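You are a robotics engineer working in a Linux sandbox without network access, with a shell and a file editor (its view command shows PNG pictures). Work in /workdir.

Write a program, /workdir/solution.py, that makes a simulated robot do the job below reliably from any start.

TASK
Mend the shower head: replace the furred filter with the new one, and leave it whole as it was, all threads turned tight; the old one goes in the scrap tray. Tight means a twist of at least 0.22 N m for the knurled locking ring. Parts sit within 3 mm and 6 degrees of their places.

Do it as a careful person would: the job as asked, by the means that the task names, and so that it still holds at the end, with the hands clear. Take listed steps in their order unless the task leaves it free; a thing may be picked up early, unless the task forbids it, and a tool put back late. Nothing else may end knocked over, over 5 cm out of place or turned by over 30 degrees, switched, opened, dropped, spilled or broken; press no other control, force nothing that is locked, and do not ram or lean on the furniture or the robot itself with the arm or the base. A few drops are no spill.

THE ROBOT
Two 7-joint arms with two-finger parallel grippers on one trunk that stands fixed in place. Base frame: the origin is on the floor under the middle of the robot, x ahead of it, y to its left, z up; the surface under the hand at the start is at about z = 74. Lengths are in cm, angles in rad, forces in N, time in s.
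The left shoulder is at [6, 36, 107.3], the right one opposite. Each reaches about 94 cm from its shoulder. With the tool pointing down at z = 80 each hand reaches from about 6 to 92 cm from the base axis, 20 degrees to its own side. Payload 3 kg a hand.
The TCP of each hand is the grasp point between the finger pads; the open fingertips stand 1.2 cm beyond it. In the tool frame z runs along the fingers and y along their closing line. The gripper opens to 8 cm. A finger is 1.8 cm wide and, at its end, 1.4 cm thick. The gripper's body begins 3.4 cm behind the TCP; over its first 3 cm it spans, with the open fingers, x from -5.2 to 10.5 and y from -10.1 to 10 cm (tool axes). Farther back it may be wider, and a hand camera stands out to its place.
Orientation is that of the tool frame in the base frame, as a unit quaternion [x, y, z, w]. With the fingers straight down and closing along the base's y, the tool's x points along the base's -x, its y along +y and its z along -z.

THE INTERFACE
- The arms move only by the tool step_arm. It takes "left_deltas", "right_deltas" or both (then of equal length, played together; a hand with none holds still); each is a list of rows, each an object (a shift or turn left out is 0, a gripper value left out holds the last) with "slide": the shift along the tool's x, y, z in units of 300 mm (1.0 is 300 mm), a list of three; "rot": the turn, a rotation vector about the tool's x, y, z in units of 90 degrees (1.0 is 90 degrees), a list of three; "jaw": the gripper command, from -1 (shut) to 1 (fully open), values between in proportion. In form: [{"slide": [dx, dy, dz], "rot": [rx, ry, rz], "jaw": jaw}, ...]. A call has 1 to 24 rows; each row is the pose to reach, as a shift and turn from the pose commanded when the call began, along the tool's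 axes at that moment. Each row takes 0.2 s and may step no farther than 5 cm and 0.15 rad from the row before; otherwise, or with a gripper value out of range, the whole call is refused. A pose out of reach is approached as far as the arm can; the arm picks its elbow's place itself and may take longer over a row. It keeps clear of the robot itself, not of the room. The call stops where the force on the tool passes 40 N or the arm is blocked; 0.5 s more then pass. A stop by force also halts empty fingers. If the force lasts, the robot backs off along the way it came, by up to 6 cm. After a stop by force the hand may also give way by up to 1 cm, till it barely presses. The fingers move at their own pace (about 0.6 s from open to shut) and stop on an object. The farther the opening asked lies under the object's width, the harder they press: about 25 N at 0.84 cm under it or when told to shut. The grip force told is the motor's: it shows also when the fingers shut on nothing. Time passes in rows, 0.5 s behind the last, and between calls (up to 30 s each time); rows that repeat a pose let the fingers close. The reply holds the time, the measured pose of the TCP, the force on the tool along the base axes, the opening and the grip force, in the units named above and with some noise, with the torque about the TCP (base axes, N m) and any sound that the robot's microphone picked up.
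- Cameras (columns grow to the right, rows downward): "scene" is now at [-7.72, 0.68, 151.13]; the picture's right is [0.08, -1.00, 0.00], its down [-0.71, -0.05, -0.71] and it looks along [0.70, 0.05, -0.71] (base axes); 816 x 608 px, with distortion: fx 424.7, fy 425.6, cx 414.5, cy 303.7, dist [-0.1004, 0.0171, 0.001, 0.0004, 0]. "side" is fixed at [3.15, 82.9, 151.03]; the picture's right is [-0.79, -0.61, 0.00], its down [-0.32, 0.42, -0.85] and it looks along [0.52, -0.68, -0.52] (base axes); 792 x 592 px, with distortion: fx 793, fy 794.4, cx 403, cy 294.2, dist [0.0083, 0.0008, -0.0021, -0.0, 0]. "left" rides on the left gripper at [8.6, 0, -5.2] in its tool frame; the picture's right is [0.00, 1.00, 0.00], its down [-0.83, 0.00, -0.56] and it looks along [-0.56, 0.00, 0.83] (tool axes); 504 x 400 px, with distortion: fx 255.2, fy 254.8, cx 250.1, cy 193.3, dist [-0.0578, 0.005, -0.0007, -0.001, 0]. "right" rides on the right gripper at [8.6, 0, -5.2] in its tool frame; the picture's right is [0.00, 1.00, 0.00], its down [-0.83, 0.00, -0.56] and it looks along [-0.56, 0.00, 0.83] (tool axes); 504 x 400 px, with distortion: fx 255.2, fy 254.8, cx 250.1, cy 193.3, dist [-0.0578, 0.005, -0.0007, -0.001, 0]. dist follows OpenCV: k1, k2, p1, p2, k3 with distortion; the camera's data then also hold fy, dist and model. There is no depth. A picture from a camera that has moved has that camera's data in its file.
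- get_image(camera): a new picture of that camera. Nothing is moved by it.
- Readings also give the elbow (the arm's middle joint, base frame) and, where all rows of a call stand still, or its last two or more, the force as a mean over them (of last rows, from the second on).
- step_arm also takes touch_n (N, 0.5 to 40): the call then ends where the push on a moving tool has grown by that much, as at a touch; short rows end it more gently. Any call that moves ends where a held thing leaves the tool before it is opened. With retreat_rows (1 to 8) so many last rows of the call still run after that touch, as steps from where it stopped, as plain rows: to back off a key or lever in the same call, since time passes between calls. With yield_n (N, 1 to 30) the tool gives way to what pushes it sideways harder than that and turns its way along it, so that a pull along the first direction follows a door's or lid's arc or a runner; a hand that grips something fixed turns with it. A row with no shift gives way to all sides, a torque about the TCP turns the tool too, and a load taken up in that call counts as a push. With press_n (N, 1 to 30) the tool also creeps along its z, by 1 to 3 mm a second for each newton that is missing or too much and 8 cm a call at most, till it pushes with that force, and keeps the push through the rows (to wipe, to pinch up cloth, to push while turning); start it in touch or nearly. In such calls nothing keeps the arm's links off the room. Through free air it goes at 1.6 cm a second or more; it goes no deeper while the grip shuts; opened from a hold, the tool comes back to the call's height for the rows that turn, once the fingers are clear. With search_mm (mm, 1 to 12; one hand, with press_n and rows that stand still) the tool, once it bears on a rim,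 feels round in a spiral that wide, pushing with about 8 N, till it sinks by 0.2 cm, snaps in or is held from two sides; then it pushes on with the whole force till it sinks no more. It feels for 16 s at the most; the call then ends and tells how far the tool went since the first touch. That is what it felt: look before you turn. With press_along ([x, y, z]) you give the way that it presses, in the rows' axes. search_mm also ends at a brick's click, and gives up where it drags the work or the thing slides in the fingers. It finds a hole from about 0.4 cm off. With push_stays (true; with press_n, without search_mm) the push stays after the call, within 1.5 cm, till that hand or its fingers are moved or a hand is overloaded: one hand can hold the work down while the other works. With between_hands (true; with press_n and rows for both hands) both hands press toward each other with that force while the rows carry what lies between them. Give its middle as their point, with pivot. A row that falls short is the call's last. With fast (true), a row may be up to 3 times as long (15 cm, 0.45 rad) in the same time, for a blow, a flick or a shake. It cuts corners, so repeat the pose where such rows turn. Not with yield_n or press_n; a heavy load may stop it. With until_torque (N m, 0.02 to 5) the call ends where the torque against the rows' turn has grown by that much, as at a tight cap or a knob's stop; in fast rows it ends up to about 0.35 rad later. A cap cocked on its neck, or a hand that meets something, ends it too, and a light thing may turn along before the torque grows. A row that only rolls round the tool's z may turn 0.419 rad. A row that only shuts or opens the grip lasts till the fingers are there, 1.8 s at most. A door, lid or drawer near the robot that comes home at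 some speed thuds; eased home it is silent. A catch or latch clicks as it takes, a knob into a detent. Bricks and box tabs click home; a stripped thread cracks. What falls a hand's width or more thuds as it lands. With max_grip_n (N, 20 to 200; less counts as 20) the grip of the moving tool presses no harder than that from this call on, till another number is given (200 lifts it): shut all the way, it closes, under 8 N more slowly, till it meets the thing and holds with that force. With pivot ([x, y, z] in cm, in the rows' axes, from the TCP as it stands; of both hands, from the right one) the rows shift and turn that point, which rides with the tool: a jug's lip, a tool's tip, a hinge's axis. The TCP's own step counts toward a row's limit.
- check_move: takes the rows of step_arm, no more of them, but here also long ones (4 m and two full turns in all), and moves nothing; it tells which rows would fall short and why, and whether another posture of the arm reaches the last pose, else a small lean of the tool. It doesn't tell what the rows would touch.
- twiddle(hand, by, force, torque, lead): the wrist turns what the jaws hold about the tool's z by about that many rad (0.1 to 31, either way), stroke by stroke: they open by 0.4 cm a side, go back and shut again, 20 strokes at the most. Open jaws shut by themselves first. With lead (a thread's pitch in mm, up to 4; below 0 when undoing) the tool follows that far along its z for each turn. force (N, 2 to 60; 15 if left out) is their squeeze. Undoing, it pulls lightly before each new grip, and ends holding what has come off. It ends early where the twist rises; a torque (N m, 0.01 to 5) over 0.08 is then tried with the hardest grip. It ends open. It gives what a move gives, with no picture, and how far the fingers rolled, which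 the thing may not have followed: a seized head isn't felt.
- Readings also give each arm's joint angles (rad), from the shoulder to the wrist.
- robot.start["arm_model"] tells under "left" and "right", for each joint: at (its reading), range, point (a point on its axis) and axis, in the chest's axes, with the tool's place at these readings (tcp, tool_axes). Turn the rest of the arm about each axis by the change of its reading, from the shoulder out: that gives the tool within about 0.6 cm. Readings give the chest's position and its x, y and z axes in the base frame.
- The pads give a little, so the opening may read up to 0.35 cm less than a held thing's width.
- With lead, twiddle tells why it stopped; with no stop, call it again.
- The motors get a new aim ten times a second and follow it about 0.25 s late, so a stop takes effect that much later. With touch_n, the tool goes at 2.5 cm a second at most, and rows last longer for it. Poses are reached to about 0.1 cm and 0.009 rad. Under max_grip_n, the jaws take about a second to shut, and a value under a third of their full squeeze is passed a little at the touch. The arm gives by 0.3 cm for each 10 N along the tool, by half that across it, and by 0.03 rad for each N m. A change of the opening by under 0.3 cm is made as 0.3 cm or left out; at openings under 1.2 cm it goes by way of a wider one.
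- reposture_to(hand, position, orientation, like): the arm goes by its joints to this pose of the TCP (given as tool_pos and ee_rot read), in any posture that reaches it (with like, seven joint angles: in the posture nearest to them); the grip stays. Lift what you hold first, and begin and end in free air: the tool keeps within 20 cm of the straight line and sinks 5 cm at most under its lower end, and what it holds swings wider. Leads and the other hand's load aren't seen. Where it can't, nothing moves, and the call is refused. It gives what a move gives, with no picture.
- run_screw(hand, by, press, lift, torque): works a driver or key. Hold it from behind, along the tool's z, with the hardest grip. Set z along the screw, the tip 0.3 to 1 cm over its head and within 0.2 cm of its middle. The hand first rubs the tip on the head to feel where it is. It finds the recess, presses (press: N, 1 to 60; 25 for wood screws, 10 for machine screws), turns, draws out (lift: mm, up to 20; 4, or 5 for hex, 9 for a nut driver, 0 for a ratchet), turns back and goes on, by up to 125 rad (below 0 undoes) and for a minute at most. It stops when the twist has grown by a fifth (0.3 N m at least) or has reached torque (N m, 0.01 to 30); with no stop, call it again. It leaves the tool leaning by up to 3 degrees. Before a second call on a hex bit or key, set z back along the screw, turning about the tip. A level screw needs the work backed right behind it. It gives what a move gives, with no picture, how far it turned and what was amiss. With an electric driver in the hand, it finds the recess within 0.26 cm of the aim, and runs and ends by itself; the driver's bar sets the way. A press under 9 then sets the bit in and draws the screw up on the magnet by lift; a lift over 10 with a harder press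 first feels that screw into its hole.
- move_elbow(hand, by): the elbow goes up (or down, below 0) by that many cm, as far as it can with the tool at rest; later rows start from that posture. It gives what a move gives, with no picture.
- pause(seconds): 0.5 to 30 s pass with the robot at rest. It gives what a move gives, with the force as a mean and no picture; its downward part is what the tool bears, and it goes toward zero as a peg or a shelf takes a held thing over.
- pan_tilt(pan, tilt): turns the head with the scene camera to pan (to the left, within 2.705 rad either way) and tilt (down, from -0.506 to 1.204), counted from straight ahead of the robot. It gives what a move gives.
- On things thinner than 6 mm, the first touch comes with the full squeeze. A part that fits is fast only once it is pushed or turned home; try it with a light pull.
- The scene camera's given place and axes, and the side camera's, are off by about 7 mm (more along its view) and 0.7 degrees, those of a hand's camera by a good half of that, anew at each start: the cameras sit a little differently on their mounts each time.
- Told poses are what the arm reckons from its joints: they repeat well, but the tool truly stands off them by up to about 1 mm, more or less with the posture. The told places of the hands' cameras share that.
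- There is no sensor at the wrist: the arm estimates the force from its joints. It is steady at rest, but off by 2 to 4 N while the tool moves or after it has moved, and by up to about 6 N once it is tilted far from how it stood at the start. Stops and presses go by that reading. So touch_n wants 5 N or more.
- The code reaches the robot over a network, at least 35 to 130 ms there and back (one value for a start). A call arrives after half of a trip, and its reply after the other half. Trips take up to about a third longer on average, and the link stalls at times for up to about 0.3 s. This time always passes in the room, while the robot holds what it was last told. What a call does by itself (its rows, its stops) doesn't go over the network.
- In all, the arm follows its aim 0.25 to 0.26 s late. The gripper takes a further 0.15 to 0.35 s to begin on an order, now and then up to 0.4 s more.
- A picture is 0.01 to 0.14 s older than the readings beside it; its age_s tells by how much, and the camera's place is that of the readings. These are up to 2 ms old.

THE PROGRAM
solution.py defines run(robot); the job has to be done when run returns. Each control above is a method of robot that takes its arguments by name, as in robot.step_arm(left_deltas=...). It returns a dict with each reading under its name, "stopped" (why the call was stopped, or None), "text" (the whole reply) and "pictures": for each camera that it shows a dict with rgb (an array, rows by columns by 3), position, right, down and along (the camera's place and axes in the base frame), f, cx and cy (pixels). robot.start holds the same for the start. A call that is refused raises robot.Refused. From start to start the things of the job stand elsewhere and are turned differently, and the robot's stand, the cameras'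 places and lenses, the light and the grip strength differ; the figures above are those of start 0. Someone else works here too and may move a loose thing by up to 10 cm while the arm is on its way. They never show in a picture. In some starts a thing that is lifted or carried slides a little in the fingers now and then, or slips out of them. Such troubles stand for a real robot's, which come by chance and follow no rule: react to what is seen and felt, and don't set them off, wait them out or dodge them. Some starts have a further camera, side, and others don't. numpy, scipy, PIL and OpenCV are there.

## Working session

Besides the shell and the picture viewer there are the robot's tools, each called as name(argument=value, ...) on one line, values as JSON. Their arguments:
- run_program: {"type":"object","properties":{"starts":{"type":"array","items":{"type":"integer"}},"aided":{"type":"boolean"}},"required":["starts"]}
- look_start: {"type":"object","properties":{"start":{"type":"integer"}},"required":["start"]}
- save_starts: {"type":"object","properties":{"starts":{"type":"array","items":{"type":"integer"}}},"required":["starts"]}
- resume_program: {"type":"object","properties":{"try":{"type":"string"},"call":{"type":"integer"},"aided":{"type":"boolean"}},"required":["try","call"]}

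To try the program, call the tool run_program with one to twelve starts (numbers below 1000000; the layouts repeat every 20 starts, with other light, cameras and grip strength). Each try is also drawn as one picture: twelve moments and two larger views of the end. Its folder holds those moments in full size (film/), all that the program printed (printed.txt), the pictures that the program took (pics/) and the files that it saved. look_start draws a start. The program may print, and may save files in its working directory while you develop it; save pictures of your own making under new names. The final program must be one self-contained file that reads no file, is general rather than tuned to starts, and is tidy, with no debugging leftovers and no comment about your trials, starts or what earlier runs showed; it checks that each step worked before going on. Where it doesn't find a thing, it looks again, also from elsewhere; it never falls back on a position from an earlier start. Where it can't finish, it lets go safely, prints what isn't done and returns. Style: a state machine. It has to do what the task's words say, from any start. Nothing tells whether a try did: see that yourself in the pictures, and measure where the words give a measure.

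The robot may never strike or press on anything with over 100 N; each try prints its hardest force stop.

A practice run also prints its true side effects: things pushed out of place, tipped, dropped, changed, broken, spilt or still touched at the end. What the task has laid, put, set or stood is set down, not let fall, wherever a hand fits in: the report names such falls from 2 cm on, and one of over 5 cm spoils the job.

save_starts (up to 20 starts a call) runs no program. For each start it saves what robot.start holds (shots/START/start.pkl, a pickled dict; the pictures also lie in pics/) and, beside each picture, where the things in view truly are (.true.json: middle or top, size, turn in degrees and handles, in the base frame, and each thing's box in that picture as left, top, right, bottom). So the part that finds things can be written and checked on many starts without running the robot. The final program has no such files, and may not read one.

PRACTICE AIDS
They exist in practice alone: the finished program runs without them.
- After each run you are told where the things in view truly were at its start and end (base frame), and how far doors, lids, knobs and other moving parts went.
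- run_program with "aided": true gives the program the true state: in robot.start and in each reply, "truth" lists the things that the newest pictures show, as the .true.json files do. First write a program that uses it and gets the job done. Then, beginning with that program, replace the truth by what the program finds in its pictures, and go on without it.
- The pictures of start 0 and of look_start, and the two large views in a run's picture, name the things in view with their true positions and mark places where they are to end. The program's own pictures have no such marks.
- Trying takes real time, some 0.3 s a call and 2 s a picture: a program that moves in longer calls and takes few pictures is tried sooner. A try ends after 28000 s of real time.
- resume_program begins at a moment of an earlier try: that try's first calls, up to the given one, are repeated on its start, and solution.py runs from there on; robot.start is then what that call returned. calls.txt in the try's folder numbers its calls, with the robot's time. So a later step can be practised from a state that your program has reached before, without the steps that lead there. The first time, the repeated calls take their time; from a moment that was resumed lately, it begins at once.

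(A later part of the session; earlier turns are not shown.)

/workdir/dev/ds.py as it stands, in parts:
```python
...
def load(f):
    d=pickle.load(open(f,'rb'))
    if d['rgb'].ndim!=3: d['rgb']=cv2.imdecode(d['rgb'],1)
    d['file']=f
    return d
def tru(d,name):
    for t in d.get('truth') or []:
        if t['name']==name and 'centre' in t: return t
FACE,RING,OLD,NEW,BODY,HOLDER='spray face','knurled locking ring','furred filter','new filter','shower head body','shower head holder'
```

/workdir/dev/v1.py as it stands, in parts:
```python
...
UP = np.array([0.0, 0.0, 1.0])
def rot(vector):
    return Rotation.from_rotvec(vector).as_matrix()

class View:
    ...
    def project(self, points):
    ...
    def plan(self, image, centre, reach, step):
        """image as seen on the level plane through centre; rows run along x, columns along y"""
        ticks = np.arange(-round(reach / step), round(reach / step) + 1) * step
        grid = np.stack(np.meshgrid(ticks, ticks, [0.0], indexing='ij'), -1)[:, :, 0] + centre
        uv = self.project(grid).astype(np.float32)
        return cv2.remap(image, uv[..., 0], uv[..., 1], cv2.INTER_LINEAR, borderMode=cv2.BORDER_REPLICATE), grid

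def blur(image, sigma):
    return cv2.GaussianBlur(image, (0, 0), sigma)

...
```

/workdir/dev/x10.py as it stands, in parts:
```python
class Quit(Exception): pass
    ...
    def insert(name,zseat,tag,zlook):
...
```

```bash
cd /workdir; cat dev/v1.py; cat dev/t3.py; cat dev/t4.py; cat dev/ds.py; cat dev/zoom.py
```

```text
import cv2
import numpy as np
from scipy.ndimage import map_coordinates
from scipy.optimize import least_squares
from scipy.spatial.transform import Rotation

UP = np.array([0.0, 0.0, 1.0])
def rot(vector):
    return Rotation.from_rotvec(vector).as_matrix()

class View:
    def __init__(self, picture, mount=np.zeros(6)):
        self.rgb = picture['rgb']
        self.told_axes = np.array([picture['right'], picture['down'], picture['along']], float)
        self.told_place = np.array(picture['position'], float)
        self.focal = np.array([picture['f'], picture.get('fy', picture['f'])], float)
        self.middle = np.array([picture['cx'], picture['cy']], float)
        self.dist = np.array(picture.get('dist', np.zeros(5)), float)
        self.light = np.log(self.rgb.astype(np.float32) + 14.0)
        self.grey = self.light.mean(2)
        self.remount(mount)

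    def remount(self, mount):
        self.axes = rot(mount[:3]) @ self.told_axes
        self.place = self.told_place + mount[3:] @ self.told_axes

    def project(self, points):
        p = (points - self.place) @ self.axes.T
        depth = np.maximum(p[..., 2], 0.5)
        x, y = np.clip(p[..., 0] / depth, -1.6, 1.6), np.clip(p[..., 1] / depth, -1.6, 1.6)
        k1, k2, p1, p2, k3 = self.dist
        r2 = x * x + y * y
        gain = 1 + r2 * (k1 + r2 * (k2 + r2 * k3))
        u = x * gain + 2 * p1 * x * y + p2 * (r2 + 2 * x * x)
        v = y * gain + p1 * (r2 + 2 * y * y) + 2 * p2 * x * y
        return np.stack([u, v], -1) * self.focal + self.middle

    def plan(self, image, centre, reach, step):
        """image as seen on the level plane through centre; rows run along x, columns along y"""
        ticks = np.arange(-round(reach / step), round(reach / step) + 1) * step
        grid = np.stack(np.meshgrid(ticks, ticks, [0.0], indexing='ij'), -1)[:, :, 0] + centre
        uv = self.project(grid).astype(np.float32)
        return cv2.remap(image, uv[..., 0], uv[..., 1], cv2.INTER_LINEAR, borderMode=cv2.BORDER_REPLICATE), grid

def blur(image, sigma):
    return cv2.GaussianBlur(image, (0, 0), sigma)

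RAD=[0.5,1.1,1.72]
def nozzles(turn, radii=RAD):
    return np.array([[r * np.cos(a), r * np.sin(a), 0.0] for r, n in zip(radii, (6, 12, 18))
                     for a in turn + np.arange(n) * 2 * np.pi / n])

def find_nozzles(view, guess, reach, scales=(0.9, 0.94, 0.97, 1.0, 1.03, 1.06, 1.1)):
    step = 0.04
    plan, grid = view.plan(view.grey, np.asarray(guess, float), reach + 2.2, step)
    spots = blur(plan, 0.2 / step) - blur(plan, 0.07 / step)
    spots = np.tanh(spots / 0.12)
    half = int(2.0 / step)
    ticks = np.arange(-half, half + 1) * step
    best = (-1.0,)
    for scale in scales:
        for turn in np.radians(np.arange(0, 60, 4)):
            p = nozzles(turn) * scale
            gx, gy = (np.exp(-(ticks[:, None] - p[:, i]) ** 2 / (2 * 0.09 ** 2)) for i in (0, 1))
            dots = (gx @ gy.T).astype(np.float32)
            dots = dots - blur(dots, 0.18 / step)
            _, top, _, at = cv2.minMaxLoc(cv2.matchTemplate(spots, dots, cv2.TM_CCORR_NORMED))
            if top > best[0]:
                best = (top, at, turn, scale)
    score, at, turn, scale = best
    centre = grid[at[1] + half, at[0] + half]
    wanted = nozzles(turn) * scale + centre
    fine, _ = spots, None
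    raw = blur(plan, 0.2 / step) - blur(plan, 0.07 / step)
    ij = (wanted[:, :2] - grid[0, 0, :2]) / step
    win = np.stack(np.meshgrid(np.arange(-4, 5), np.arange(-4, 5), indexing='ij'), -1).reshape(-1, 2)
    for _ in range(8):
        w = np.maximum(map_coordinates(raw, (ij[:, None] + win).transpose(2, 0, 1), order=1, mode='nearest'), 0) ** 2 * np.exp(-(win ** 2).sum(1) / 18)
        ij = ij + (w @ win) / (w.sum(1, keepdims=True) + 1e-9)
    strength = map_coordinates(raw, ij.T, order=1, mode='nearest')
    found = np.c_[ij * step + grid[0, 0, :2], np.full(len(ij), centre[2])]
    good = (strength > 0.4 * np.median(strength)) & (np.linalg.norm(found - wanted, axis=1) < 0.2)
    return dict(score=score, centre=centre, turn=turn, scale=scale, pixels=view.project(found), good=good)
import sys,time; sys.path.insert(0,'dev')
from ds import *; from v1 import *
np.set_printoptions(precision=2,suppress=True,linewidth=220)
def calib(vs,fs,c):
    turn0=fs[0]['turn']
    def order(f): return turn0+int(round((f['turn']-turn0)/(np.pi/3)))*np.pi/3
    def res(x):
        out=[]
        for v,f in zip(vs,fs):
            v.remount(x[:6]); P=nozzles(order(f)+x[9])@rot([x[10],x[11],0]).T+x[6:9]
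            out.append((v.project(P)-f['pixels'])[f['good']].ravel())
        return out
    x0=np.r_[np.zeros(6),c,0,0,0]
    s=least_squares(lambda x:np.r_[np.concatenate(res(x))/2,(x[8]-c[2])/0.03,x[:3]/0.007,x[3:6]/0.5,x[10:]/0.02],x0,x_scale=np.r_[[.01]*3,[.3]*6,[.01]*3])
    return s.x,res(s.x)
def pose(v,f,c,zs=10):
    def res(x): return np.r_[(v.project(nozzles(f['turn']+x[3])@rot([x[4],x[5],0]).T+x[:3])-f['pixels'])[f['good']].ravel()/0.3,(x[2]-c[2])/zs,x[4:]/0.1]
    return least_squares(res,np.r_[f['centre'],0,0,0]).x
if __name__=='__main__':
  M={}
  for run in sorted(glob.glob('runs/01[012]_*')+glob.glob('runs/023_*')):
    ds=[load(f) for f in sorted(glob.glob(run+'/00[2-6]*.pkl'))]
    t=tru(ds[0],FACE); c=np.array(t['centre'])+[0,0,1.7]; c[2]=85.4
    vs=[View(d) for d in ds]; fs=[find_nozzles(v,c,1.5) for v in vs]
    x,r=calib(vs,fs,c); M[run]=x[:6]
    out=[]
    for tag in ('ring_pre','stroke4','face4.5','face_up','face_left','face24.5','face2_grip','facein_left'):
        g=glob.glob(f'{run}/*_{tag}.pkl')
        if not g: continue
        d=load(g[0]); t=tru(d,FACE); c2=np.array(t['centre'])+[0,0,1.7]; v=View(d,x[:6]); f=find_nozzles(v,c2,0.8,(1,)); p=pose(v,f,c2)
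        out.append(f"{f['score']:.2f}{((p[:3]-c2)*10).round(1)}")
    print(run[5:],min(f['score'] for f in fs).__round__(2),np.degrees(x[:3]),x[3:6],(x[6:9]-c)*10,'res',max(np.abs(q.reshape(-1,2).mean(0)).max() for q in r).round(1),'\n      ',' '.join(out))
  pickle.dump(M,open('dev/mounts.pkl','wb'))
import sys; sys.path.insert(0,'dev')
from ds import *; from v1 import *
M=pickle.load(open('dev/mounts.pkl','rb'))
def crop(f,name,half,dz=0,size=460):
    f=glob.glob('runs/'+f+'.pkl')[0]; d=load(f); run=os.path.dirname(f)
    v=View(d,M.get(run,np.zeros(6)) if d['cam']=='left' else np.zeros(6)); c=np.array(tru(d,name)['centre'])+[0,0,dz]
    u=v.project(c); k=half*255/np.dot(c-v.place,v.axes[2]); s=size/(2*k)
    A=np.array([[s,0,size/2-s*u[0]],[0,s,size/2-s*u[1]]])
    im=cv2.warpAffine(d['rgb'][:,:,::-1],A,(size,size),flags=cv2.INTER_CUBIC).astype(float)
    im=(255*np.clip(im/np.percentile(im[size//4:-size//4,size//4:-size//4],99),0,1)**0.6).astype(np.uint8)
    cv2.putText(im,f[5:-4],(4,14),0,0.45,(0,255,255),1)
    return im
if __name__=='__main__':
  L=[('012_start8/*newin_over',BODY,4,2.5),('011_start4/*newin_over',BODY,4,2.5),('012_start8/*old_L',BODY,4,3.5),('012_start8/*newin_left',BODY,4,3.5),
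   ('012_start8/*new_pre',NEW,3,0),('012_start8/*newin_over',NEW,3,0),('012_start8/*face_pre',FACE,4,0),('012_start8/*facein_over',FACE,4,0),
   ('012_start8/*ring24.5',RING,4,0),('012_start8/*ring2_pre',RING,4,0),('012_start8/*ringin_over',RING,4,0),('024_start8/*goneQ',RING,4,0)]
  ims=[crop(*a) for a in L]
  cv2.imwrite('dev/a.png',np.vstack([np.hstack(ims[i:i+4]) for i in range(0,12,4)]))
import pickle,glob,cv2,numpy as np,os
def load(f):
    d=pickle.load(open(f,'rb'))
    if d['rgb'].ndim!=3: d['rgb']=cv2.imdecode(d['rgb'],1)
    d['file']=f
    return d
def tru(d,name):
    for t in d.get('truth') or []:
        if t['name']==name and 'centre' in t: return t
FACE,RING,OLD,NEW,BODY,HOLDER='spray face','knurled locking ring','furred filter','new filter','shower head body','shower head holder'
import sys,glob,cv2,numpy as np
from ds import *
def gam(im,g=0.55): return (255*(im/255.)**g).astype(np.uint8)
def sheet(files,crop,scale,cols,out='dev/a.png',g=0.55):
    ims=[]
    for f in files:
        im=f if isinstance(f,np.ndarray) else gam(load(f)['rgb'][:,:,::-1],g)
        if crop: im=im[crop[1]:crop[3],crop[0]:crop[2]]
        im=cv2.resize(im,None,fx=scale,fy=scale,interpolation=cv2.INTER_CUBIC)
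        if isinstance(f,str): cv2.putText(im,f.split('runs/')[-1][:-4],(4,14),0,0.45,(0,255,255),1)
        ims.append(im)
    while len(ims)%cols: ims.append(np.zeros_like(ims[0]))
    cv2.imwrite(out,np.vstack([np.hstack(ims[i:i+cols]) for i in range(0,len(ims),cols)]))
if __name__=='__main__':
    crop=[int(v) for v in sys.argv[1].split(',')] if sys.argv[1]!='-' else None
    fs=[f for p in sys.argv[4:] for f in sorted(glob.glob('runs/'+p+'.pkl'))]
    sheet(fs,crop,float(sys.argv[2]),int(sys.argv[3]))
```

```bash
cd /workdir; python3 dev/t4.py; ls runs | tail -30; ls runs/012_start8
```

```text
012_start11
012_start12
012_start13
012_start14
012_start26
012_start8
012_start9
013_start9
014_start9
015_start9
016_start8
017_start9
018_start9
019_start9
020_start9
021_start9
022_start9
023_start15
023_start16
023_start17
023_start18
023_start19
023_start20
023_start21
023_start22
023_start23
023_start24
023_start25
023_start27
024_start8
001_survey.pkl
002_head12.pkl
003_head4.5.pkl
004_cal.pkl
005_cal.pkl
006_cal.pkl
007_ring_pre.pkl
008_stroke0.pkl
009_stroke4.pkl
010_stroke7.pkl
011_pull.pkl
012_ring_up.pkl
013_ring_over.pkl
014_ring_low.pkl
015_ring_set.pkl
016_ring_left.pkl
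017_face4.5.pkl
018_face_pre.pkl
019_face_grip.pkl
020_face_up.pkl
021_face_over.pkl
022_face_low.pkl
023_face_set.pkl
024_face_left.pkl
025_old_L.pkl
026_old12.pkl
027_old4.5.pkl
028_old_pre.pkl
029_old_grip.pkl
030_old_up.pkl
031_old_over.pkl
032_old_low.pkl
033_old_set.pkl
034_old_left.pkl
035_scrap.pkl
036_mid.pkl
037_new12.pkl
038_new4.5.pkl
039_new_pre.pkl
040_new_grip.pkl
041_newin_up.pkl
042_newin_over.pkl
043_newin_near.pkl
044_newin_touch.pkl
045_newin_set.pkl
046_newin_left.pkl
047_face212.pkl
048_face24.5.pkl
049_face2_pre.pkl
050_face2_grip.pkl
051_facein_up.pkl
052_facein_over.pkl
053_facein_near.pkl
054_facein_touch.pkl
055_facein_set.pkl
056_facein_left.pkl
057_ring212.pkl
058_ring24.5.pkl
059_ring2_pre.pkl
060_ring2_grip.pkl
061_ringin_up.pkl
062_ringin_over.pkl
063_ringin_near.pkl
064_ringin_touch.pkl
065_tight0.pkl
066_tight1.pkl
067_tight3.pkl
068_tight5.pkl
069_tight7.pkl
070_done.pkl
071_done2.pkl
072_end.pkl
calls.txt
film
film.png
log.txt
pics
printed.txt
solution.py
```

View /workdir/dev/a.png

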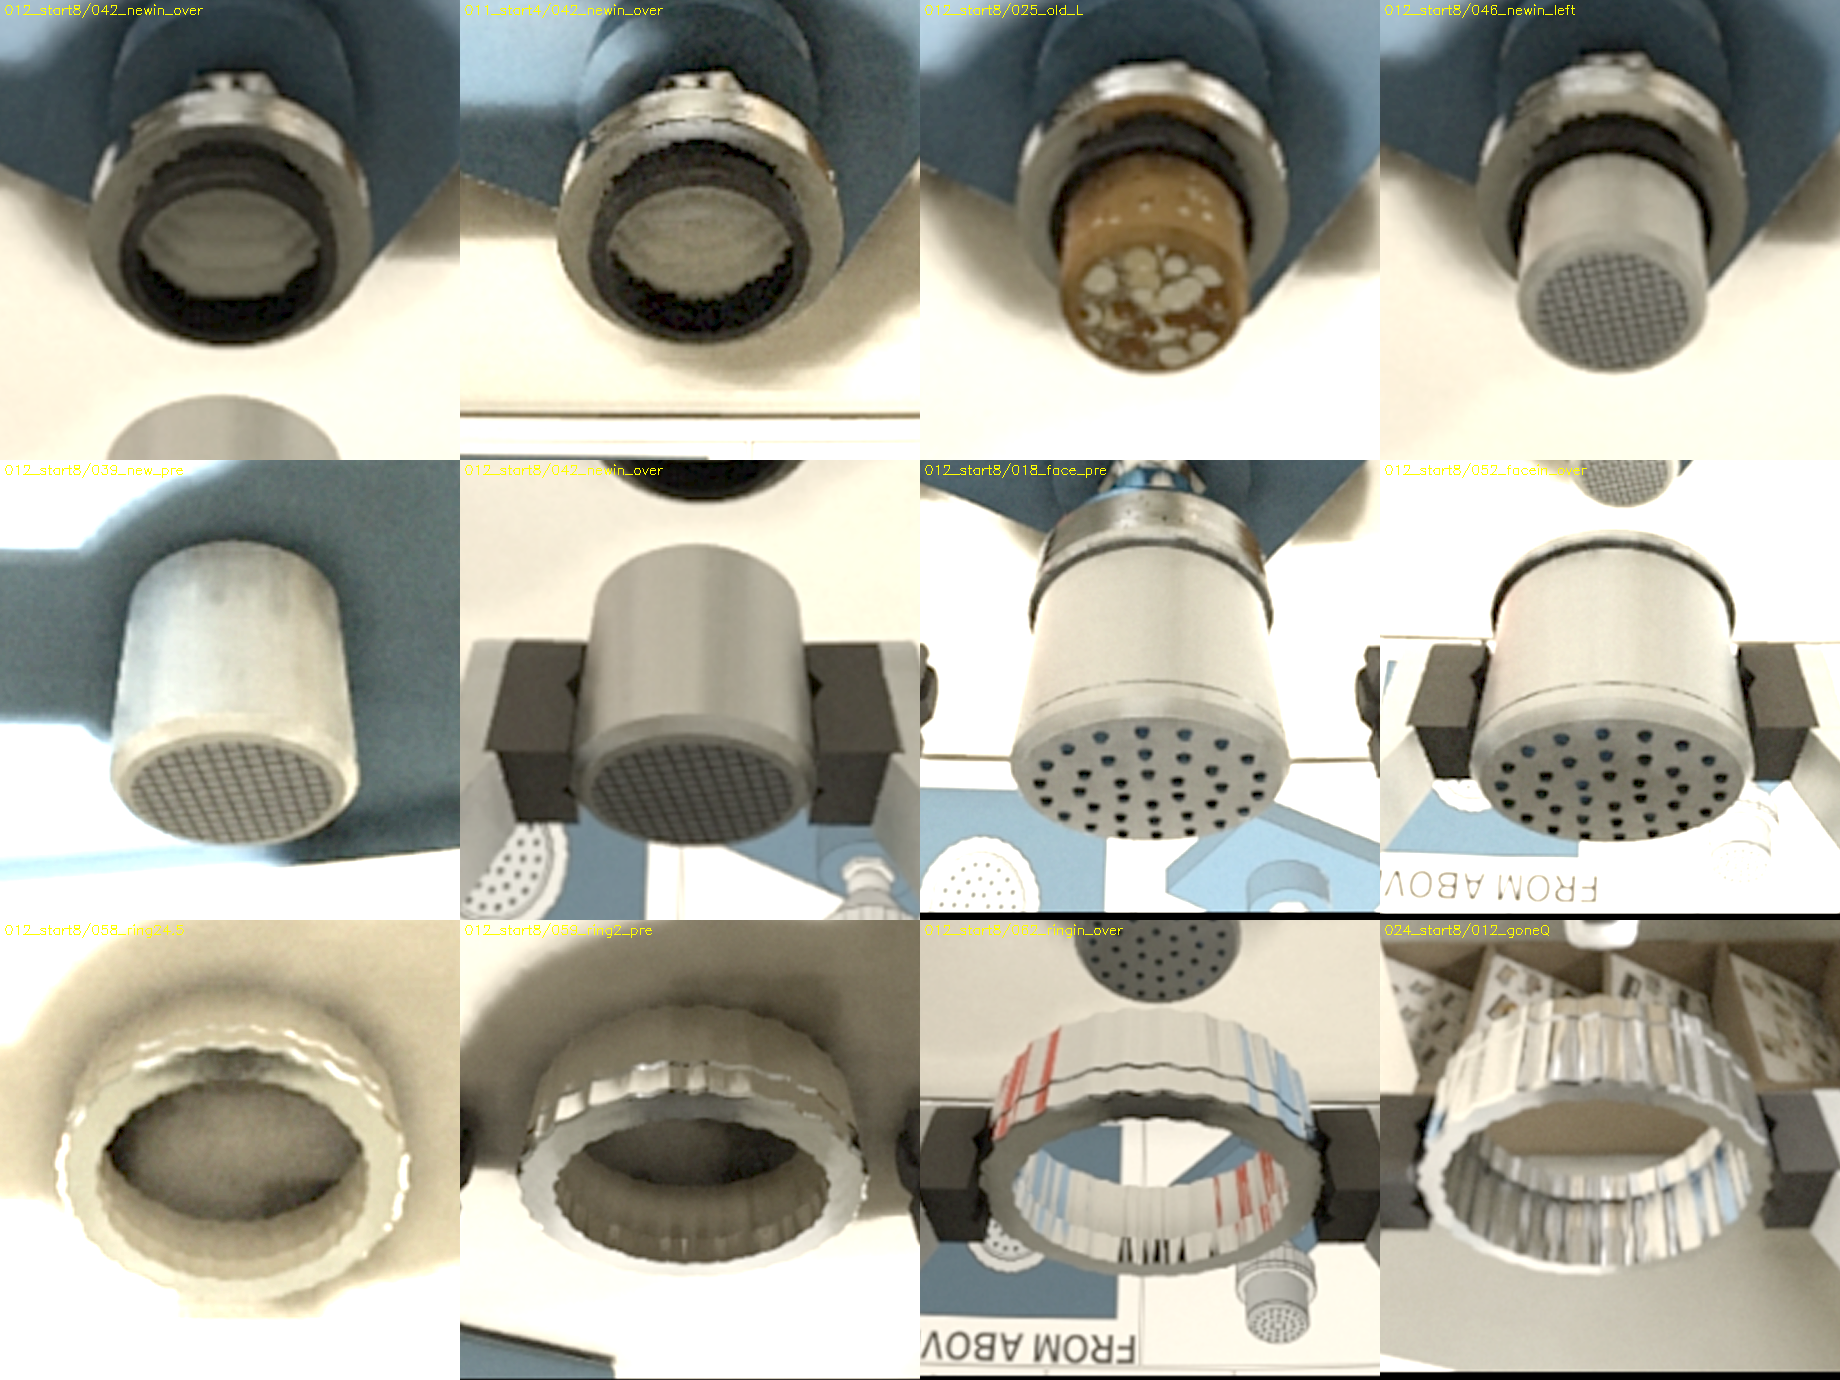

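```bash
cd /workdir; cat > dev/t5.py <<'EOF'
import sys; sys.path.insert(0,'dev')
from ds import *; from v1 import *
M=pickle.load(open('dev/mounts.pkl','rb'))
def prof(name,tags,rs,zs,zc=None):
    acc=[np.zeros((len(zs),len(rs))) for _ in range(2)]; n=0
    for run in M:
        for tag in tags:
            g=glob.glob(f'{run}/*_{tag}.pkl')
            if not g: continue
            d=load(g[0]); t=tru(d,name)
            if t is None or t['tilt']>1.0: continue
            v=View(d,M[run]); c=np.array(t['centre'])
            if zc is not None: c[2]=zc
            G=blur(v.light,0.7); gx=cv2.Sobel(G,cv2.CV_32F,1,0)/8; gy=cv2.Sobel(G,cv2.CV_32F,0,1)/8
            a=np.arange(72)*np.pi/36; e=np.c_[np.cos(a),np.sin(a),0*a]; tt=np.c_[-np.sin(a),np.cos(a),0*a]
            P=c+rs[None,:,None,None]*e+zs[:,None,None,None]*UP
            u=v.project(P); du=v.project(P+0.01*tt)-u; du/=np.linalg.norm(du,axis=-1,keepdims=True)
            uu=u.reshape(len(zs),-1,2).astype(np.float32)
            sx=cv2.remap(gx,uu[...,0],uu[...,1],1).reshape(*u.shape[:3],3); sy=cv2.remap(gy,uu[...,0],uu[...,1],1).reshape(*u.shape[:3],3)
            gn=np.sqrt(((sx*du[...,1:]-sy*du[...,:1])**2).mean(-1)); gt=np.sqrt(((sx*du[...,:1]+sy*du[...,1:])**2).mean(-1))
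            s=gn**2/(gn**2+4*gt**2+0.03**2)
            near=e@(v.place-c)>0
            acc[0]+=s[...,near].mean(-1); acc[1]+=s[...,~near].mean(-1); n+=1
    return [a/n for a in acc]
rs=np.arange(0.8,3.3,0.025)
ims=[]
for name,tags,zs,zc in ((BODY,['newin_up','newin_over','new12'][1:2],np.arange(81.0,83.8,0.025),0),(NEW,['new4.5','new_pre','newin_over','newin_left'],np.arange(-1.8,1.8,0.025),None),(OLD,['old_L'],np.arange(-1.8,1.8,0.025),None),
      (FACE,['face24.5','face2_pre','facein_over'],np.arange(-2,2,0.025),None),(RING,['ring24.5','ring2_pre','ringin_over','ring212'],np.arange(-1.3,1.3,0.025),None)):
    A=prof(name,tags,rs,zs,zc)
    from scipy.ndimage import maximum_filter
    for k,a in enumerate(A):
        pk=np.argwhere((a==maximum_filter(a,7))&(a>0.25))
        print(name,['near','far'][k],[(round(float(rs[j]),2),round(float(zs[i]),2),round(float(a[i,j]),2)) for i,j in sorted(pk,key=lambda p:-a[p[0],p[1]])][:10])
    im=np.hstack([cv2.applyColorMap((np.clip(a[::-1]/0.8,0,1)*255).astype(np.uint8),cv2.COLORMAP_TURBO) for a in A])
    im=cv2.resize(im,None,fx=2,fy=2); im=np.vstack([im,np.zeros((330-len(im),im.shape[1],3),np.uint8)]); ims.append(im)
cv2.imwrite('dev/a.png',np.hstack(ims))
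EOF
python3 dev/t5.py; python3 - <<'EOF'
import sys; sys.path.insert(0,'/workdir/dev')
from ds import *
d=load(glob.glob('/workdir/runs/012_start8/*newin_over.pkl')[0])
for t in d['truth']: print(t)
EOF
```

```text
shower head body near [(1.73, 81.38, 0.62), (1.75, 81.48, 0.62), (2.45, 81.0, 0.62), (1.85, 81.0, 0.62), (1.78, 82.95, 0.62), (1.9, 81.8, 0.59), (1.45, 82.45, 0.59), (2.4, 82.03, 0.57), (1.0, 82.35, 0.3), (1.13, 82.63, 0.29)]
shower head body far [(1.73, 82.65, 0.83), (2.4, 81.93, 0.76), (1.48, 81.65, 0.74), (1.23, 81.2, 0.27), (3.1, 81.8, 0.27)]
new filter near [(1.53, -1.18, 0.63), (1.2, 1.35, 0.62), (1.88, -1.63, 0.36)]
new filter far [(1.3, 1.37, 0.73)]
furred filter near [(1.65, -0.58, 0.83), (1.85, -1.75, 0.7), (2.43, -1.28, 0.69), (1.88, -1.5, 0.69), (2.6, -1.8, 0.67), (2.2, -1.8, 0.64), (2.28, -0.6, 0.56), (1.48, 1.2, 0.53), (1.33, 1.45, 0.52), (0.88, 0.55, 0.41)]
furred filter far [(1.43, 1.3, 0.79), (1.98, -1.33, 0.46), (0.8, 0.4, 0.46), (2.53, -1.7, 0.45), (3.28, -1.1, 0.45), (2.4, -1.3, 0.42), (1.53, -0.68, 0.41), (1.45, -0.55, 0.41), (1.28, -0.25, 0.4), (1.95, -0.45, 0.39)]
spray face near [(2.23, -1.33, 0.67), (2.05, 1.7, 0.54), (2.2, 1.47, 0.44), (2.2, 1.3, 0.43), (1.78, 1.17, 0.35), (1.78, 0.87, 0.35), (1.48, 0.75, 0.33), (1.3, 0.55, 0.32), (1.15, 1.07, 0.31), (0.9, 0.87, 0.3)]
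spray face far [(2.03, 1.67, 0.75), (3.25, 0.72, 0.28), (1.13, 1.85, 0.27), (1.55, 1.67, 0.26)]
knurled locking ring near [(2.23, 0.85, 0.64), (2.83, 0.8, 0.56), (2.88, 0.45, 0.51), (2.85, -0.73, 0.44), (2.15, -0.33, 0.42), (2.85, -0.3, 0.41), (2.83, -0.4, 0.41), (1.9, -0.6, 0.41), (2.03, -0.45, 0.41), (3.28, -0.35, 0.38)]
knurled locking ring far [(2.23, 0.9, 0.73), (2.85, 0.85, 0.59), (2.53, -0.83, 0.53), (1.45, 1.27, 0.48), (2.33, 0.37, 0.45), (1.9, -0.43, 0.38), (3.25, -0.05, 0.36), (3.15, -0.93, 0.34), (1.05, 1.02, 0.29), (1.18, 0.97, 0.29)]
{'name': 'shower head holder', 'centre': [56.8, -13.3, 75.8], 'size': [12.0, 10.0, 3.6], 'yaw': -120.0, 'tilt': 0, 'foot_top_z': [74.0, 77.6]}
{'name': 'shower head body', 'centre': [56.8, -13.3, 79.2], 'size': [4.9, 4.9, 6.8], 'yaw': -118.0, 'tilt': 0, 'foot_top_z': [75.8, 82.6]}
{'name': 'new filter', 'centre': [56.7, -13.4, 88.3], 'size': [3.0, 3.0, 2.8], 'yaw': -78.0, 'tilt': 0, 'foot_top_z': [86.9, 89.7]}
{'name': 'spray face', 'centre': [41.8, -16.4, 75.7], 'size': [4.9, 4.9, 3.4], 'yaw': -116.0, 'tilt': 0, 'foot_top_z': [74.0, 77.4]}
{'name': 'knurled locking ring', 'centre': [42.8, -3.4, 74.8], 'size': [5.8, 5.8, 1.7], 'yaw': -81.0, 'tilt': 0, 'foot_top_z': [74.0, 75.7]}
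{'name': 'furred filter', 'centre': [60.4, -36.7, 75.8], 'size': [3.0, 3.0, 2.8], 'yaw': -117.0, 'tilt': 0, 'foot_top_z': [74.4, 77.2]}
{'name': 'scrap tray', 'top': [60.4, -36.7, 74.4], 'size': [14.2, 12.2], 'yaw': -97.0}
{'name': 'scrap tray', 'centre': [60.4, -36.7, 75.2], 'size': [15.0, 13.0, 2.5], 'yaw': -97.0, 'tilt': 0, 'foot_top_z': [74.0, 76.5]}
{'name': 'spares tray', 'centre': [59.8, 13.7, 74.6], 'size': [16.0, 14.0, 1.2], 'yaw': -77.0, 'tilt': 0, 'foot_top_z': [74.0, 75.2]}
{'name': 'shower head leaflet', 'centre': [87.6, -9.2, 87.3], 'size': [42.0, 19.3, 26.5], 'yaw': -91.0, 'tilt': 0, 'foot_top_z': [74.0, 100.5]}
{'name': 'guest towel', 'centre': [64.4, -63.5, 76.4], 'corners': [[54.3, -69.9, 74.7], [76.3, -69.6, 77.2], [76.9, -57.5, 78.9], [52.1, -59.1, 76.3]], 'top_z': 80.2, 'own_corners': [[52.7, -59.5, 74.7], [54.3, -69.9, 74.7], [75.1, -69.9, 76.5], [76.9, -57.5, 78.9]], 'lies_open': 0.26}
{'name': 'laundry tub', 'centre': [64.5, -63.7, 77.2], 'size': [13.5, 26.0, 6.5], 'yaw': -90.0, 'tilt': 0, 'foot_top_z': [74.0, 80.5]}
```

View /workdir/dev/a.png

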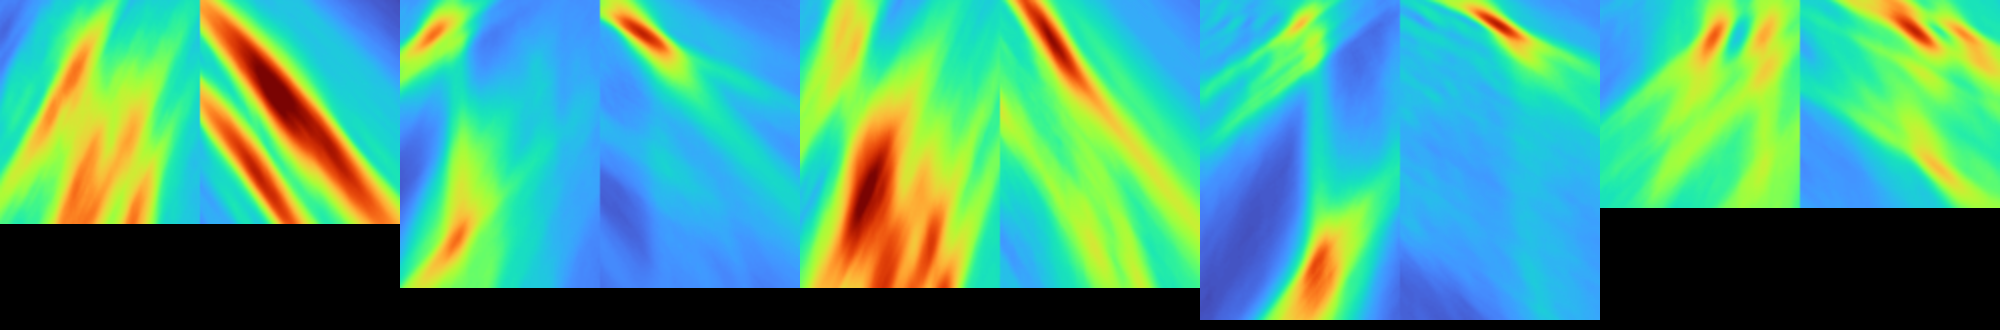

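```bash
cd /workdir; cat > dev/t6.py <<'EOF'
import sys; sys.path.insert(0,'dev')
from ds import *; from v1 import *
M=pickle.load(open('dev/mounts.pkl','rb'))
ims=[]
for run in list(M)[:24]:
    d=load(glob.glob(run+'/001_*.pkl')[0]); v=View(d)
    im,g=v.plan(d['rgb'],np.array([62,0,75.0]),48,0.25)
    im=im[::-1,::-1][40:-40,:,::-1].copy(); cv2.putText(im,run[5:],(4,14),0,0.45,(0,255,255),1); ims.append(im)
cv2.imwrite('dev/a.png',np.vstack([np.hstack(ims[i:i+5]) for i in range(0,20,5)]))
EOF
python3 dev/t6.py
```

```text
(no output)
```

View /workdir/dev/a.png

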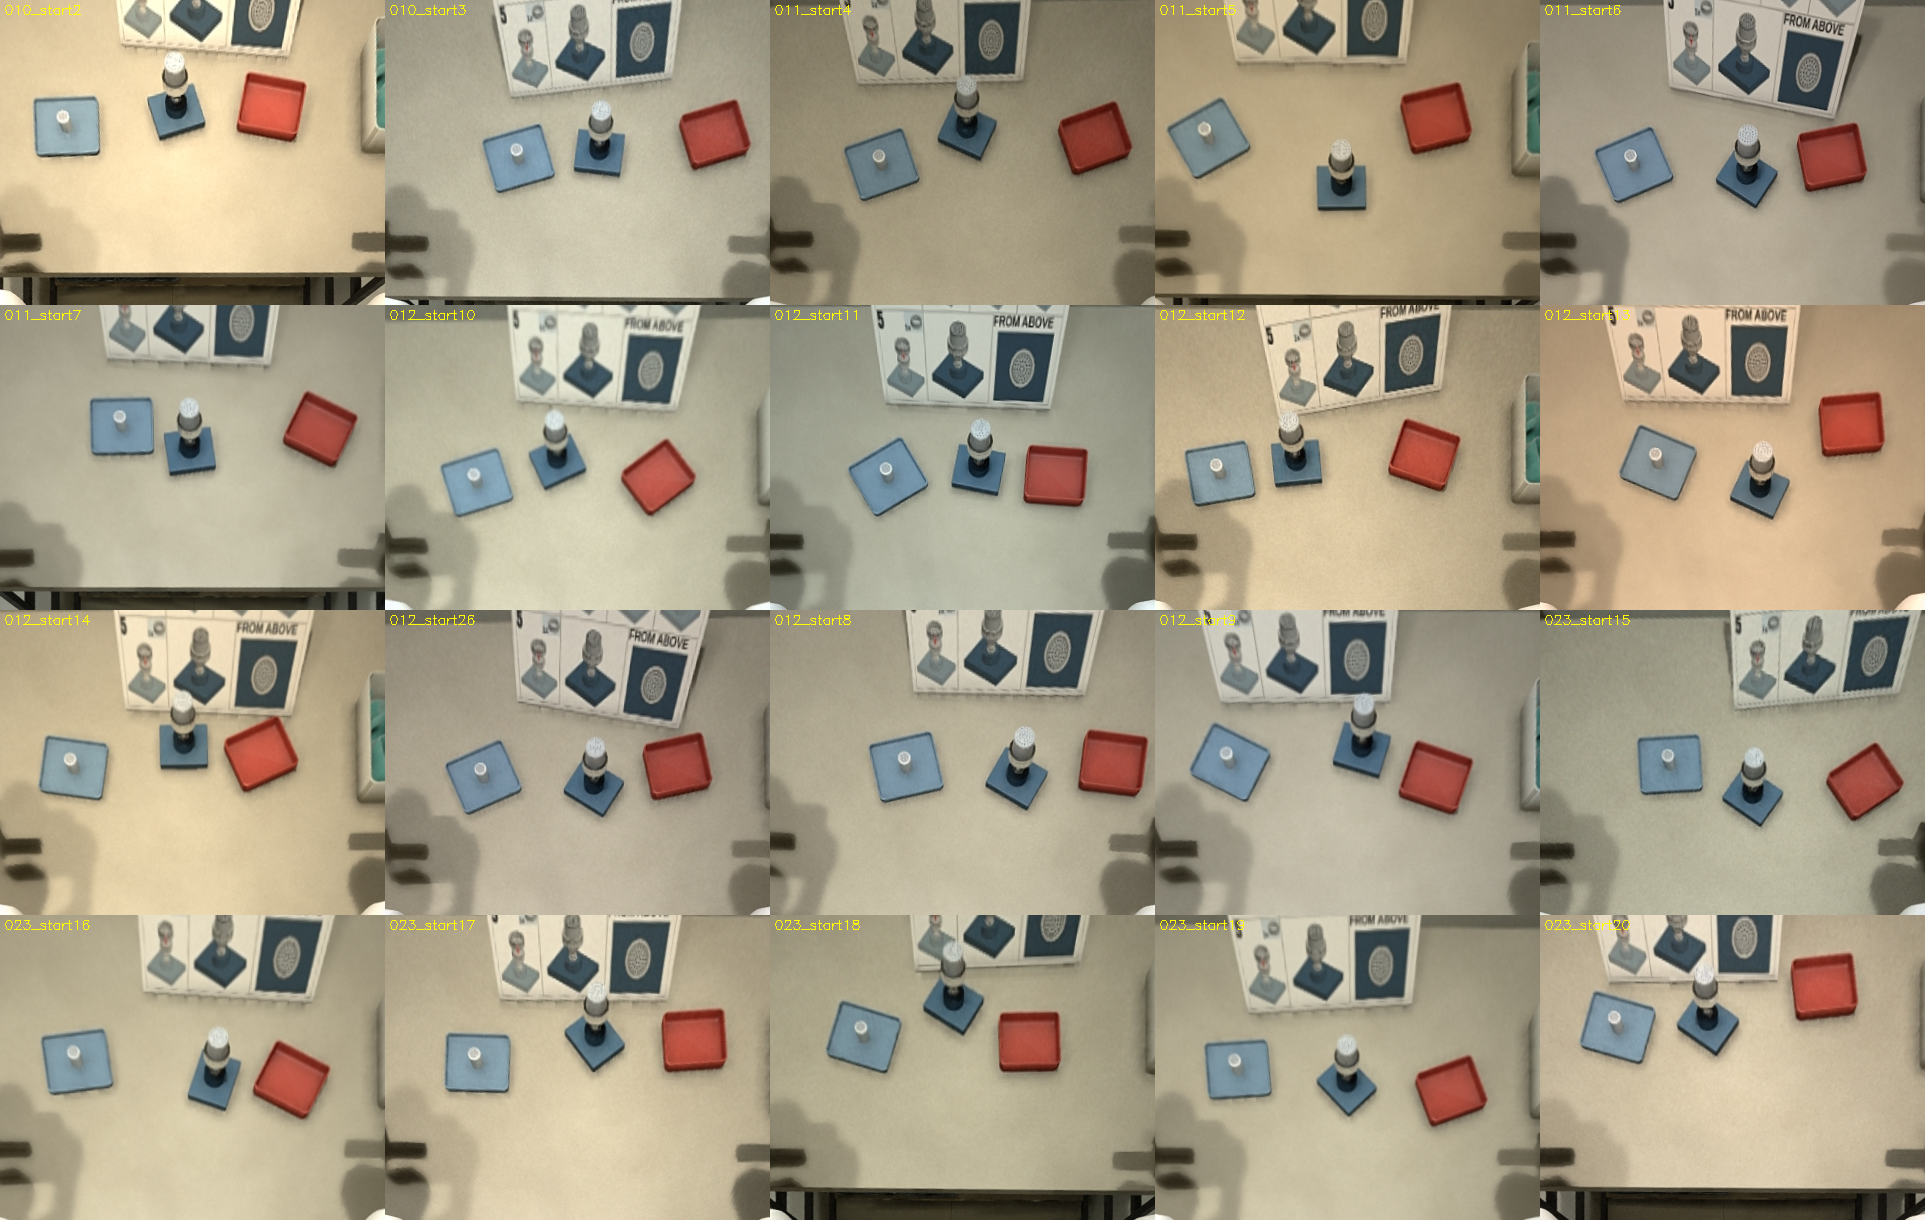

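```bash
cd /workdir; cat > dev/v2.py <<'EOF'
from v1 import *
from dataclasses import dataclass, field
TABLE=74.0
def unit(v):
    return v / (np.linalg.norm(v, axis=-1, keepdims=True) + 1e-12)

def frame(axis):
    a = unit(np.cross(axis, [0.13, 0.99, 0.02]))
    return a, np.cross(axis, a)

def edge_field(light):
    smooth = blur(light, 0.8)
    gx, gy = (cv2.Sobel(smooth, cv2.CV_32F, *d) / 8 for d in ((1, 0), (0, 1)))
    xx, yy, xy = (gx * gx).mean(2), (gy * gy).mean(2), (gx * gy).mean(2)
    power = xx + yy
    floor = K1 * np.median(power) + K2 ** 2
    crest = (power / (cv2.dilate(power, np.ones((3, 3), np.uint8)) + 1e-9))**K3
    return np.dstack([xx - yy, 2 * xy]) * (crest / (power + floor))[..., None]
K1,K2,K3=4,0.008,1

@dataclass
class Solid:
    name: str
    outline: list
    rims: list
    walls: list

    def __post_init__(self):
        self.section = np.zeros((400, 100), np.uint8)
        cv2.fillPoly(self.section, [np.array([[r * 25, z * 25 + 200] for r, z in self.outline]).round().astype(np.int32)], 1)
        self.section = cv2.erode(self.section, np.ones((3, 3), np.uint8))

    def edges(self, eye, centre, axis, spacing=0.25):
        a, b = frame(axis)
        points, tangents, weights = [], [], []
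        for r, z, weight in self.rims:
            t = np.linspace(0, 2 * np.pi, int(2 * np.pi * r / spacing), endpoint=False)[:, None]
            points.append(r * (np.cos(t) * a + np.sin(t) * b) + z * axis)
            tangents.append(np.cos(t) * b - np.sin(t) * a)
            weights.append(np.full(len(t), weight))
        sight = eye - centre
        across = sight - (sight @ axis) * axis
        far = np.linalg.norm(across)
        for r, low, high, weight in self.walls:
            if far > 1.2 * r:
                for side in (-1, 1):
                    foot = r * (r / far * unit(across) + side * np.sqrt(1 - (r / far) ** 2) * np.cross(axis, unit(across)))
                    z = np.arange(low + spacing / 2, high, spacing)[:, None]
                    points.append(foot + z * axis)
                    tangents.append(np.tile(axis, (len(z), 1)))
                    weights.append(np.full(len(z), weight))
        points, tangents, weights = map(np.concatenate, (points, tangents, weights))
        ray = unit(sight - points)
        path = points[:, None] + ray[:, None] * np.arange(0.15, 7, 0.15)[:, None]
        z = path @ axis
        r = np.sqrt(np.maximum((path ** 2).sum(-1) - z ** 2, 0))
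        hidden = self.section[np.clip(z * 25 + 200.5, 0, 399).astype(int), np.minimum(r * 25 + 0.5, 99).astype(int)].any(1)
        weights = weights * np.linalg.norm(np.cross(tangents, ray), axis=1)
        return points[~hidden], tangents[~hidden], weights[~hidden]

S_NEW = Solid('new filter', [(0, -1.4), (1.35, -1.4), (1.5, -1.25), (1.5, 1.22), (1.32, 1.4), (0, 1.4)],
            [(1.22, 1.4, 1.0), (1.5, 1.22, 0.7), (1.5, -1.25, 1.0)], [(1.5, -1.25, 1.22, 1.0)])
S_OLD = Solid('furred filter', S_NEW.outline, [(1.34, 1.4, 0.5), (1.5, 1.22, 0.7), (1.5, -1.25, 1.0)], S_NEW.walls)
S_FACE = Solid('spray face', [(1.8, -1.7), (2.45, -1.7), (2.45, -1.35), (2.23, -1.35), (2.23, 1.5), (2.03, 1.7), (0, 1.7), (0, 1.2), (1.8, 1.2)],
             [(2.03, 1.7, 1.0), (2.23, 1.5, 0.7), (2.23, -1.35, 1.0), (2.45, -1.35, 0.5), (2.45, -1.7, 0.7), (1.8, -1.7, 1.0)], [(2.23, -1.35, 1.5, 1.0)])
S_RING = Solid('knurled locking ring', [(2.5, -0.85), (2.86, -0.85), (2.86, 0.85), (2.23, 0.85), (2.23, 0.45), (2.5, 0.45)],
             [(2.23, 0.85, 1.0), (2.86, 0.85, 1.0), (2.86, -0.85, 0.7), (2.5, -0.85, 0.7), (2.23, 0.45, 0.5)], [(2.86, -0.85, 0.85, 1.0)])
S_BODY = Solid('shower head body', [(0, -1.0), (2.42, -1.0), (2.42, 0), (1.76, 0), (1.76, 0.6), (1.5, 0.6), (1.5, 0), (0, 0)],
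             [(2.42, 0, 1.0), (1.76, 0, 1.0), (1.76, 0.6, 1.0), (1.5, 0, 0.7), (1.5, 0.6, 0.7), (2.42, -1.0, 0.5)], [(2.42, -1, 0, 1.0)])
SOL={s.name:s for s in (S_NEW,S_OLD,S_FACE,S_RING,S_BODY)}

def agreement(view, fieldim, points, tangents, weights):
    """points (..., n, 3)"""
    uv = view.project(points)
    along = unit(view.project(points + 0.02 * tangents) - uv)
    flat = uv.reshape(-1, uv.shape[-2], 2).astype(np.float32)
    seen = np.concatenate([cv2.remap(fieldim, flat[i:i+30000], None, cv2.INTER_LINEAR) for i in range(0,len(flat),30000)]).reshape(uv.shape)
    match = seen[..., 0] * (along[..., 1] ** 2 - along[..., 0] ** 2) - 2 * seen[..., 1] * along[..., 0] * along[..., 1]
    return match @ weights / weights.sum()

def refine(views, solid, centre, axis, spread, rounds=7, count=240):
    """spread: rows of (dx,dy,dz, rx,ry,rz) free motions"""
    spread = np.array(spread, float)
    rng = np.random.default_rng(0)
    for k in range(rounds):
        moves = rng.normal(size=(count, len(spread))) @ spread * 0.62 ** k
        moves[0] = 0
        turns = Rotation.from_rotvec(moves[:, 3:]).as_matrix().transpose(0, 2, 1)
        scores = 0
        for view in views:
            p, t, w = solid.edges(view.place, centre, axis)
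            scores = scores + agreement(view, view.soft if k < 2 else view.sharp, p @ turns + (centre + moves[:, :3])[:, None], t @ turns, w) / len(views)
        best = moves[np.argsort(-scores)[:max(2,count // 40)]].mean(0)
        centre, axis = centre + best[:3], rot(best[3:]) @ axis
    return scores.max(), centre, axis

def scan(view, solid, centre, axis, reach, step=0.2):
    ticks = np.arange(-reach, reach + step / 2, step)
    grid = np.stack(np.meshgrid(ticks, ticks, [0.0], indexing='ij'), -1)[:, :, 0] + centre
    scores = np.zeros(grid.shape[:2])
    n = int(6 / step)
    for i in range(0, len(ticks), n):
        for j in range(0, len(ticks), n):
            tile = grid[i:i + n, j:j + n]
            p, t, w = solid.edges(view.place, tile.mean((0, 1)), axis, 0.5)
            scores[i:i + n, j:j + n] = agreement(view, view.soft, tile[:, :, None] + p, t, w)
    return scores, grid

def mkview(d,mount=np.zeros(6)):
    v=View(d,mount); v.sharp=edge_field(v.light); v.soft=blur(v.sharp,1.0); return v
def draw(v,solid,c,axis,half=4,size=460,col=(0,0,255)):
    u=v.project(c); k=half*v.focal[0]/np.dot(c-v.place,v.axes[2]); s=size/(2*k)
    A=np.array([[s,0,size/2-s*u[0]],[0,s,size/2-s*u[1]]])
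    im=cv2.warpAffine(v.rgb[:,:,::-1],A,(size,size),flags=cv2.INTER_CUBIC).astype(float)
    im=np.ascontiguousarray((255*np.clip(im/np.percentile(im[size//4:-size//4,size//4:-size//4],99),0,1)**0.6).astype(np.uint8))
    p,t,w=solid.edges(v.place,c,axis)
    for q in v.project(p+c): cv2.circle(im,tuple((A@np.r_[q,1]).round().astype(int)),1,col,-1)
    return im
EOF
cat > dev/t7.py <<'EOF'
import sys,time; sys.path.insert(0,'dev')
from ds import *; from v2 import *
M=pickle.load(open('dev/mounts.pkl','rb'))
XYZ=np.eye(6)[:3]*0.15
L=[('012_start8/*newin_over',BODY,4),('011_start4/*newin_over',BODY,4),('012_start8/*old_L',OLD,3),('012_start8/*newin_left',NEW,3),
   ('012_start8/*new_pre',NEW,3),('012_start8/*newin_over',NEW,3),('012_start8/*face_pre',FACE,4),('012_start8/*facein_over',FACE,4),
   ('012_start8/*ring24.5',RING,4),('012_start8/*ring2_pre',RING,4),('012_start8/*ringin_over',RING,4),('012_start8/*face24.5',FACE,4)]
ims=[]
for f,name,half in L:
    f=glob.glob('runs/'+f+'.pkl')[0]; d=load(f); v=mkview(d,M[os.path.dirname(f)]); c=np.array(tru(d,name)['centre'])
    if name==BODY: c[2]=82.0
    t=time.time(); s,c2,a=refine([v],SOL[name],c,UP,XYZ); print(f,round(s,2),(c2-c).round(2),round(time.time()-t,2))
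    ims.append(draw(v,SOL[name],c2,a,half))
cv2.imwrite('dev/a.png',np.vstack([np.hstack(ims[i:i+4]) for i in range(0,12,4)]))
EOF
python3 dev/t7.py
```

```text
runs/012_start8/042_newin_over.pkl 0.48 [ 0.03 -0.02  0.1 ] 0.09
runs/011_start4/042_newin_over.pkl 0.49 [-0.11  0.15  0.21] 0.08
runs/012_start8/025_old_L.pkl 0.54 [0.   0.03 0.04] 0.04
runs/012_start8/046_newin_left.pkl 0.55 [0.07 0.05 0.03] 0.04
runs/012_start8/039_new_pre.pkl 0.65 [-0.01  0.04  0.04] 0.04
runs/012_start8/042_newin_over.pkl 0.64 [ 0.11  0.06 -0.02] 0.04
runs/012_start8/018_face_pre.pkl 0.62 [ 0.17  0.   -0.1 ] 0.08
runs/012_start8/052_facein_over.pkl 0.67 [ 0.18  0.05 -0.08] 0.08
runs/012_start8/058_ring24.5.pkl 0.51 [ 0.22  0.09 -0.09] 0.09
runs/012_start8/059_ring2_pre.pkl 0.53 [ 0.18  0.04 -0.01] 0.09
runs/012_start8/062_ringin_over.pkl 0.43 [ 0.2   0.03 -0.03] 0.09
runs/012_start8/048_face24.5.pkl 0.61 [ 0.14  0.02 -0.1 ] 0.09
```

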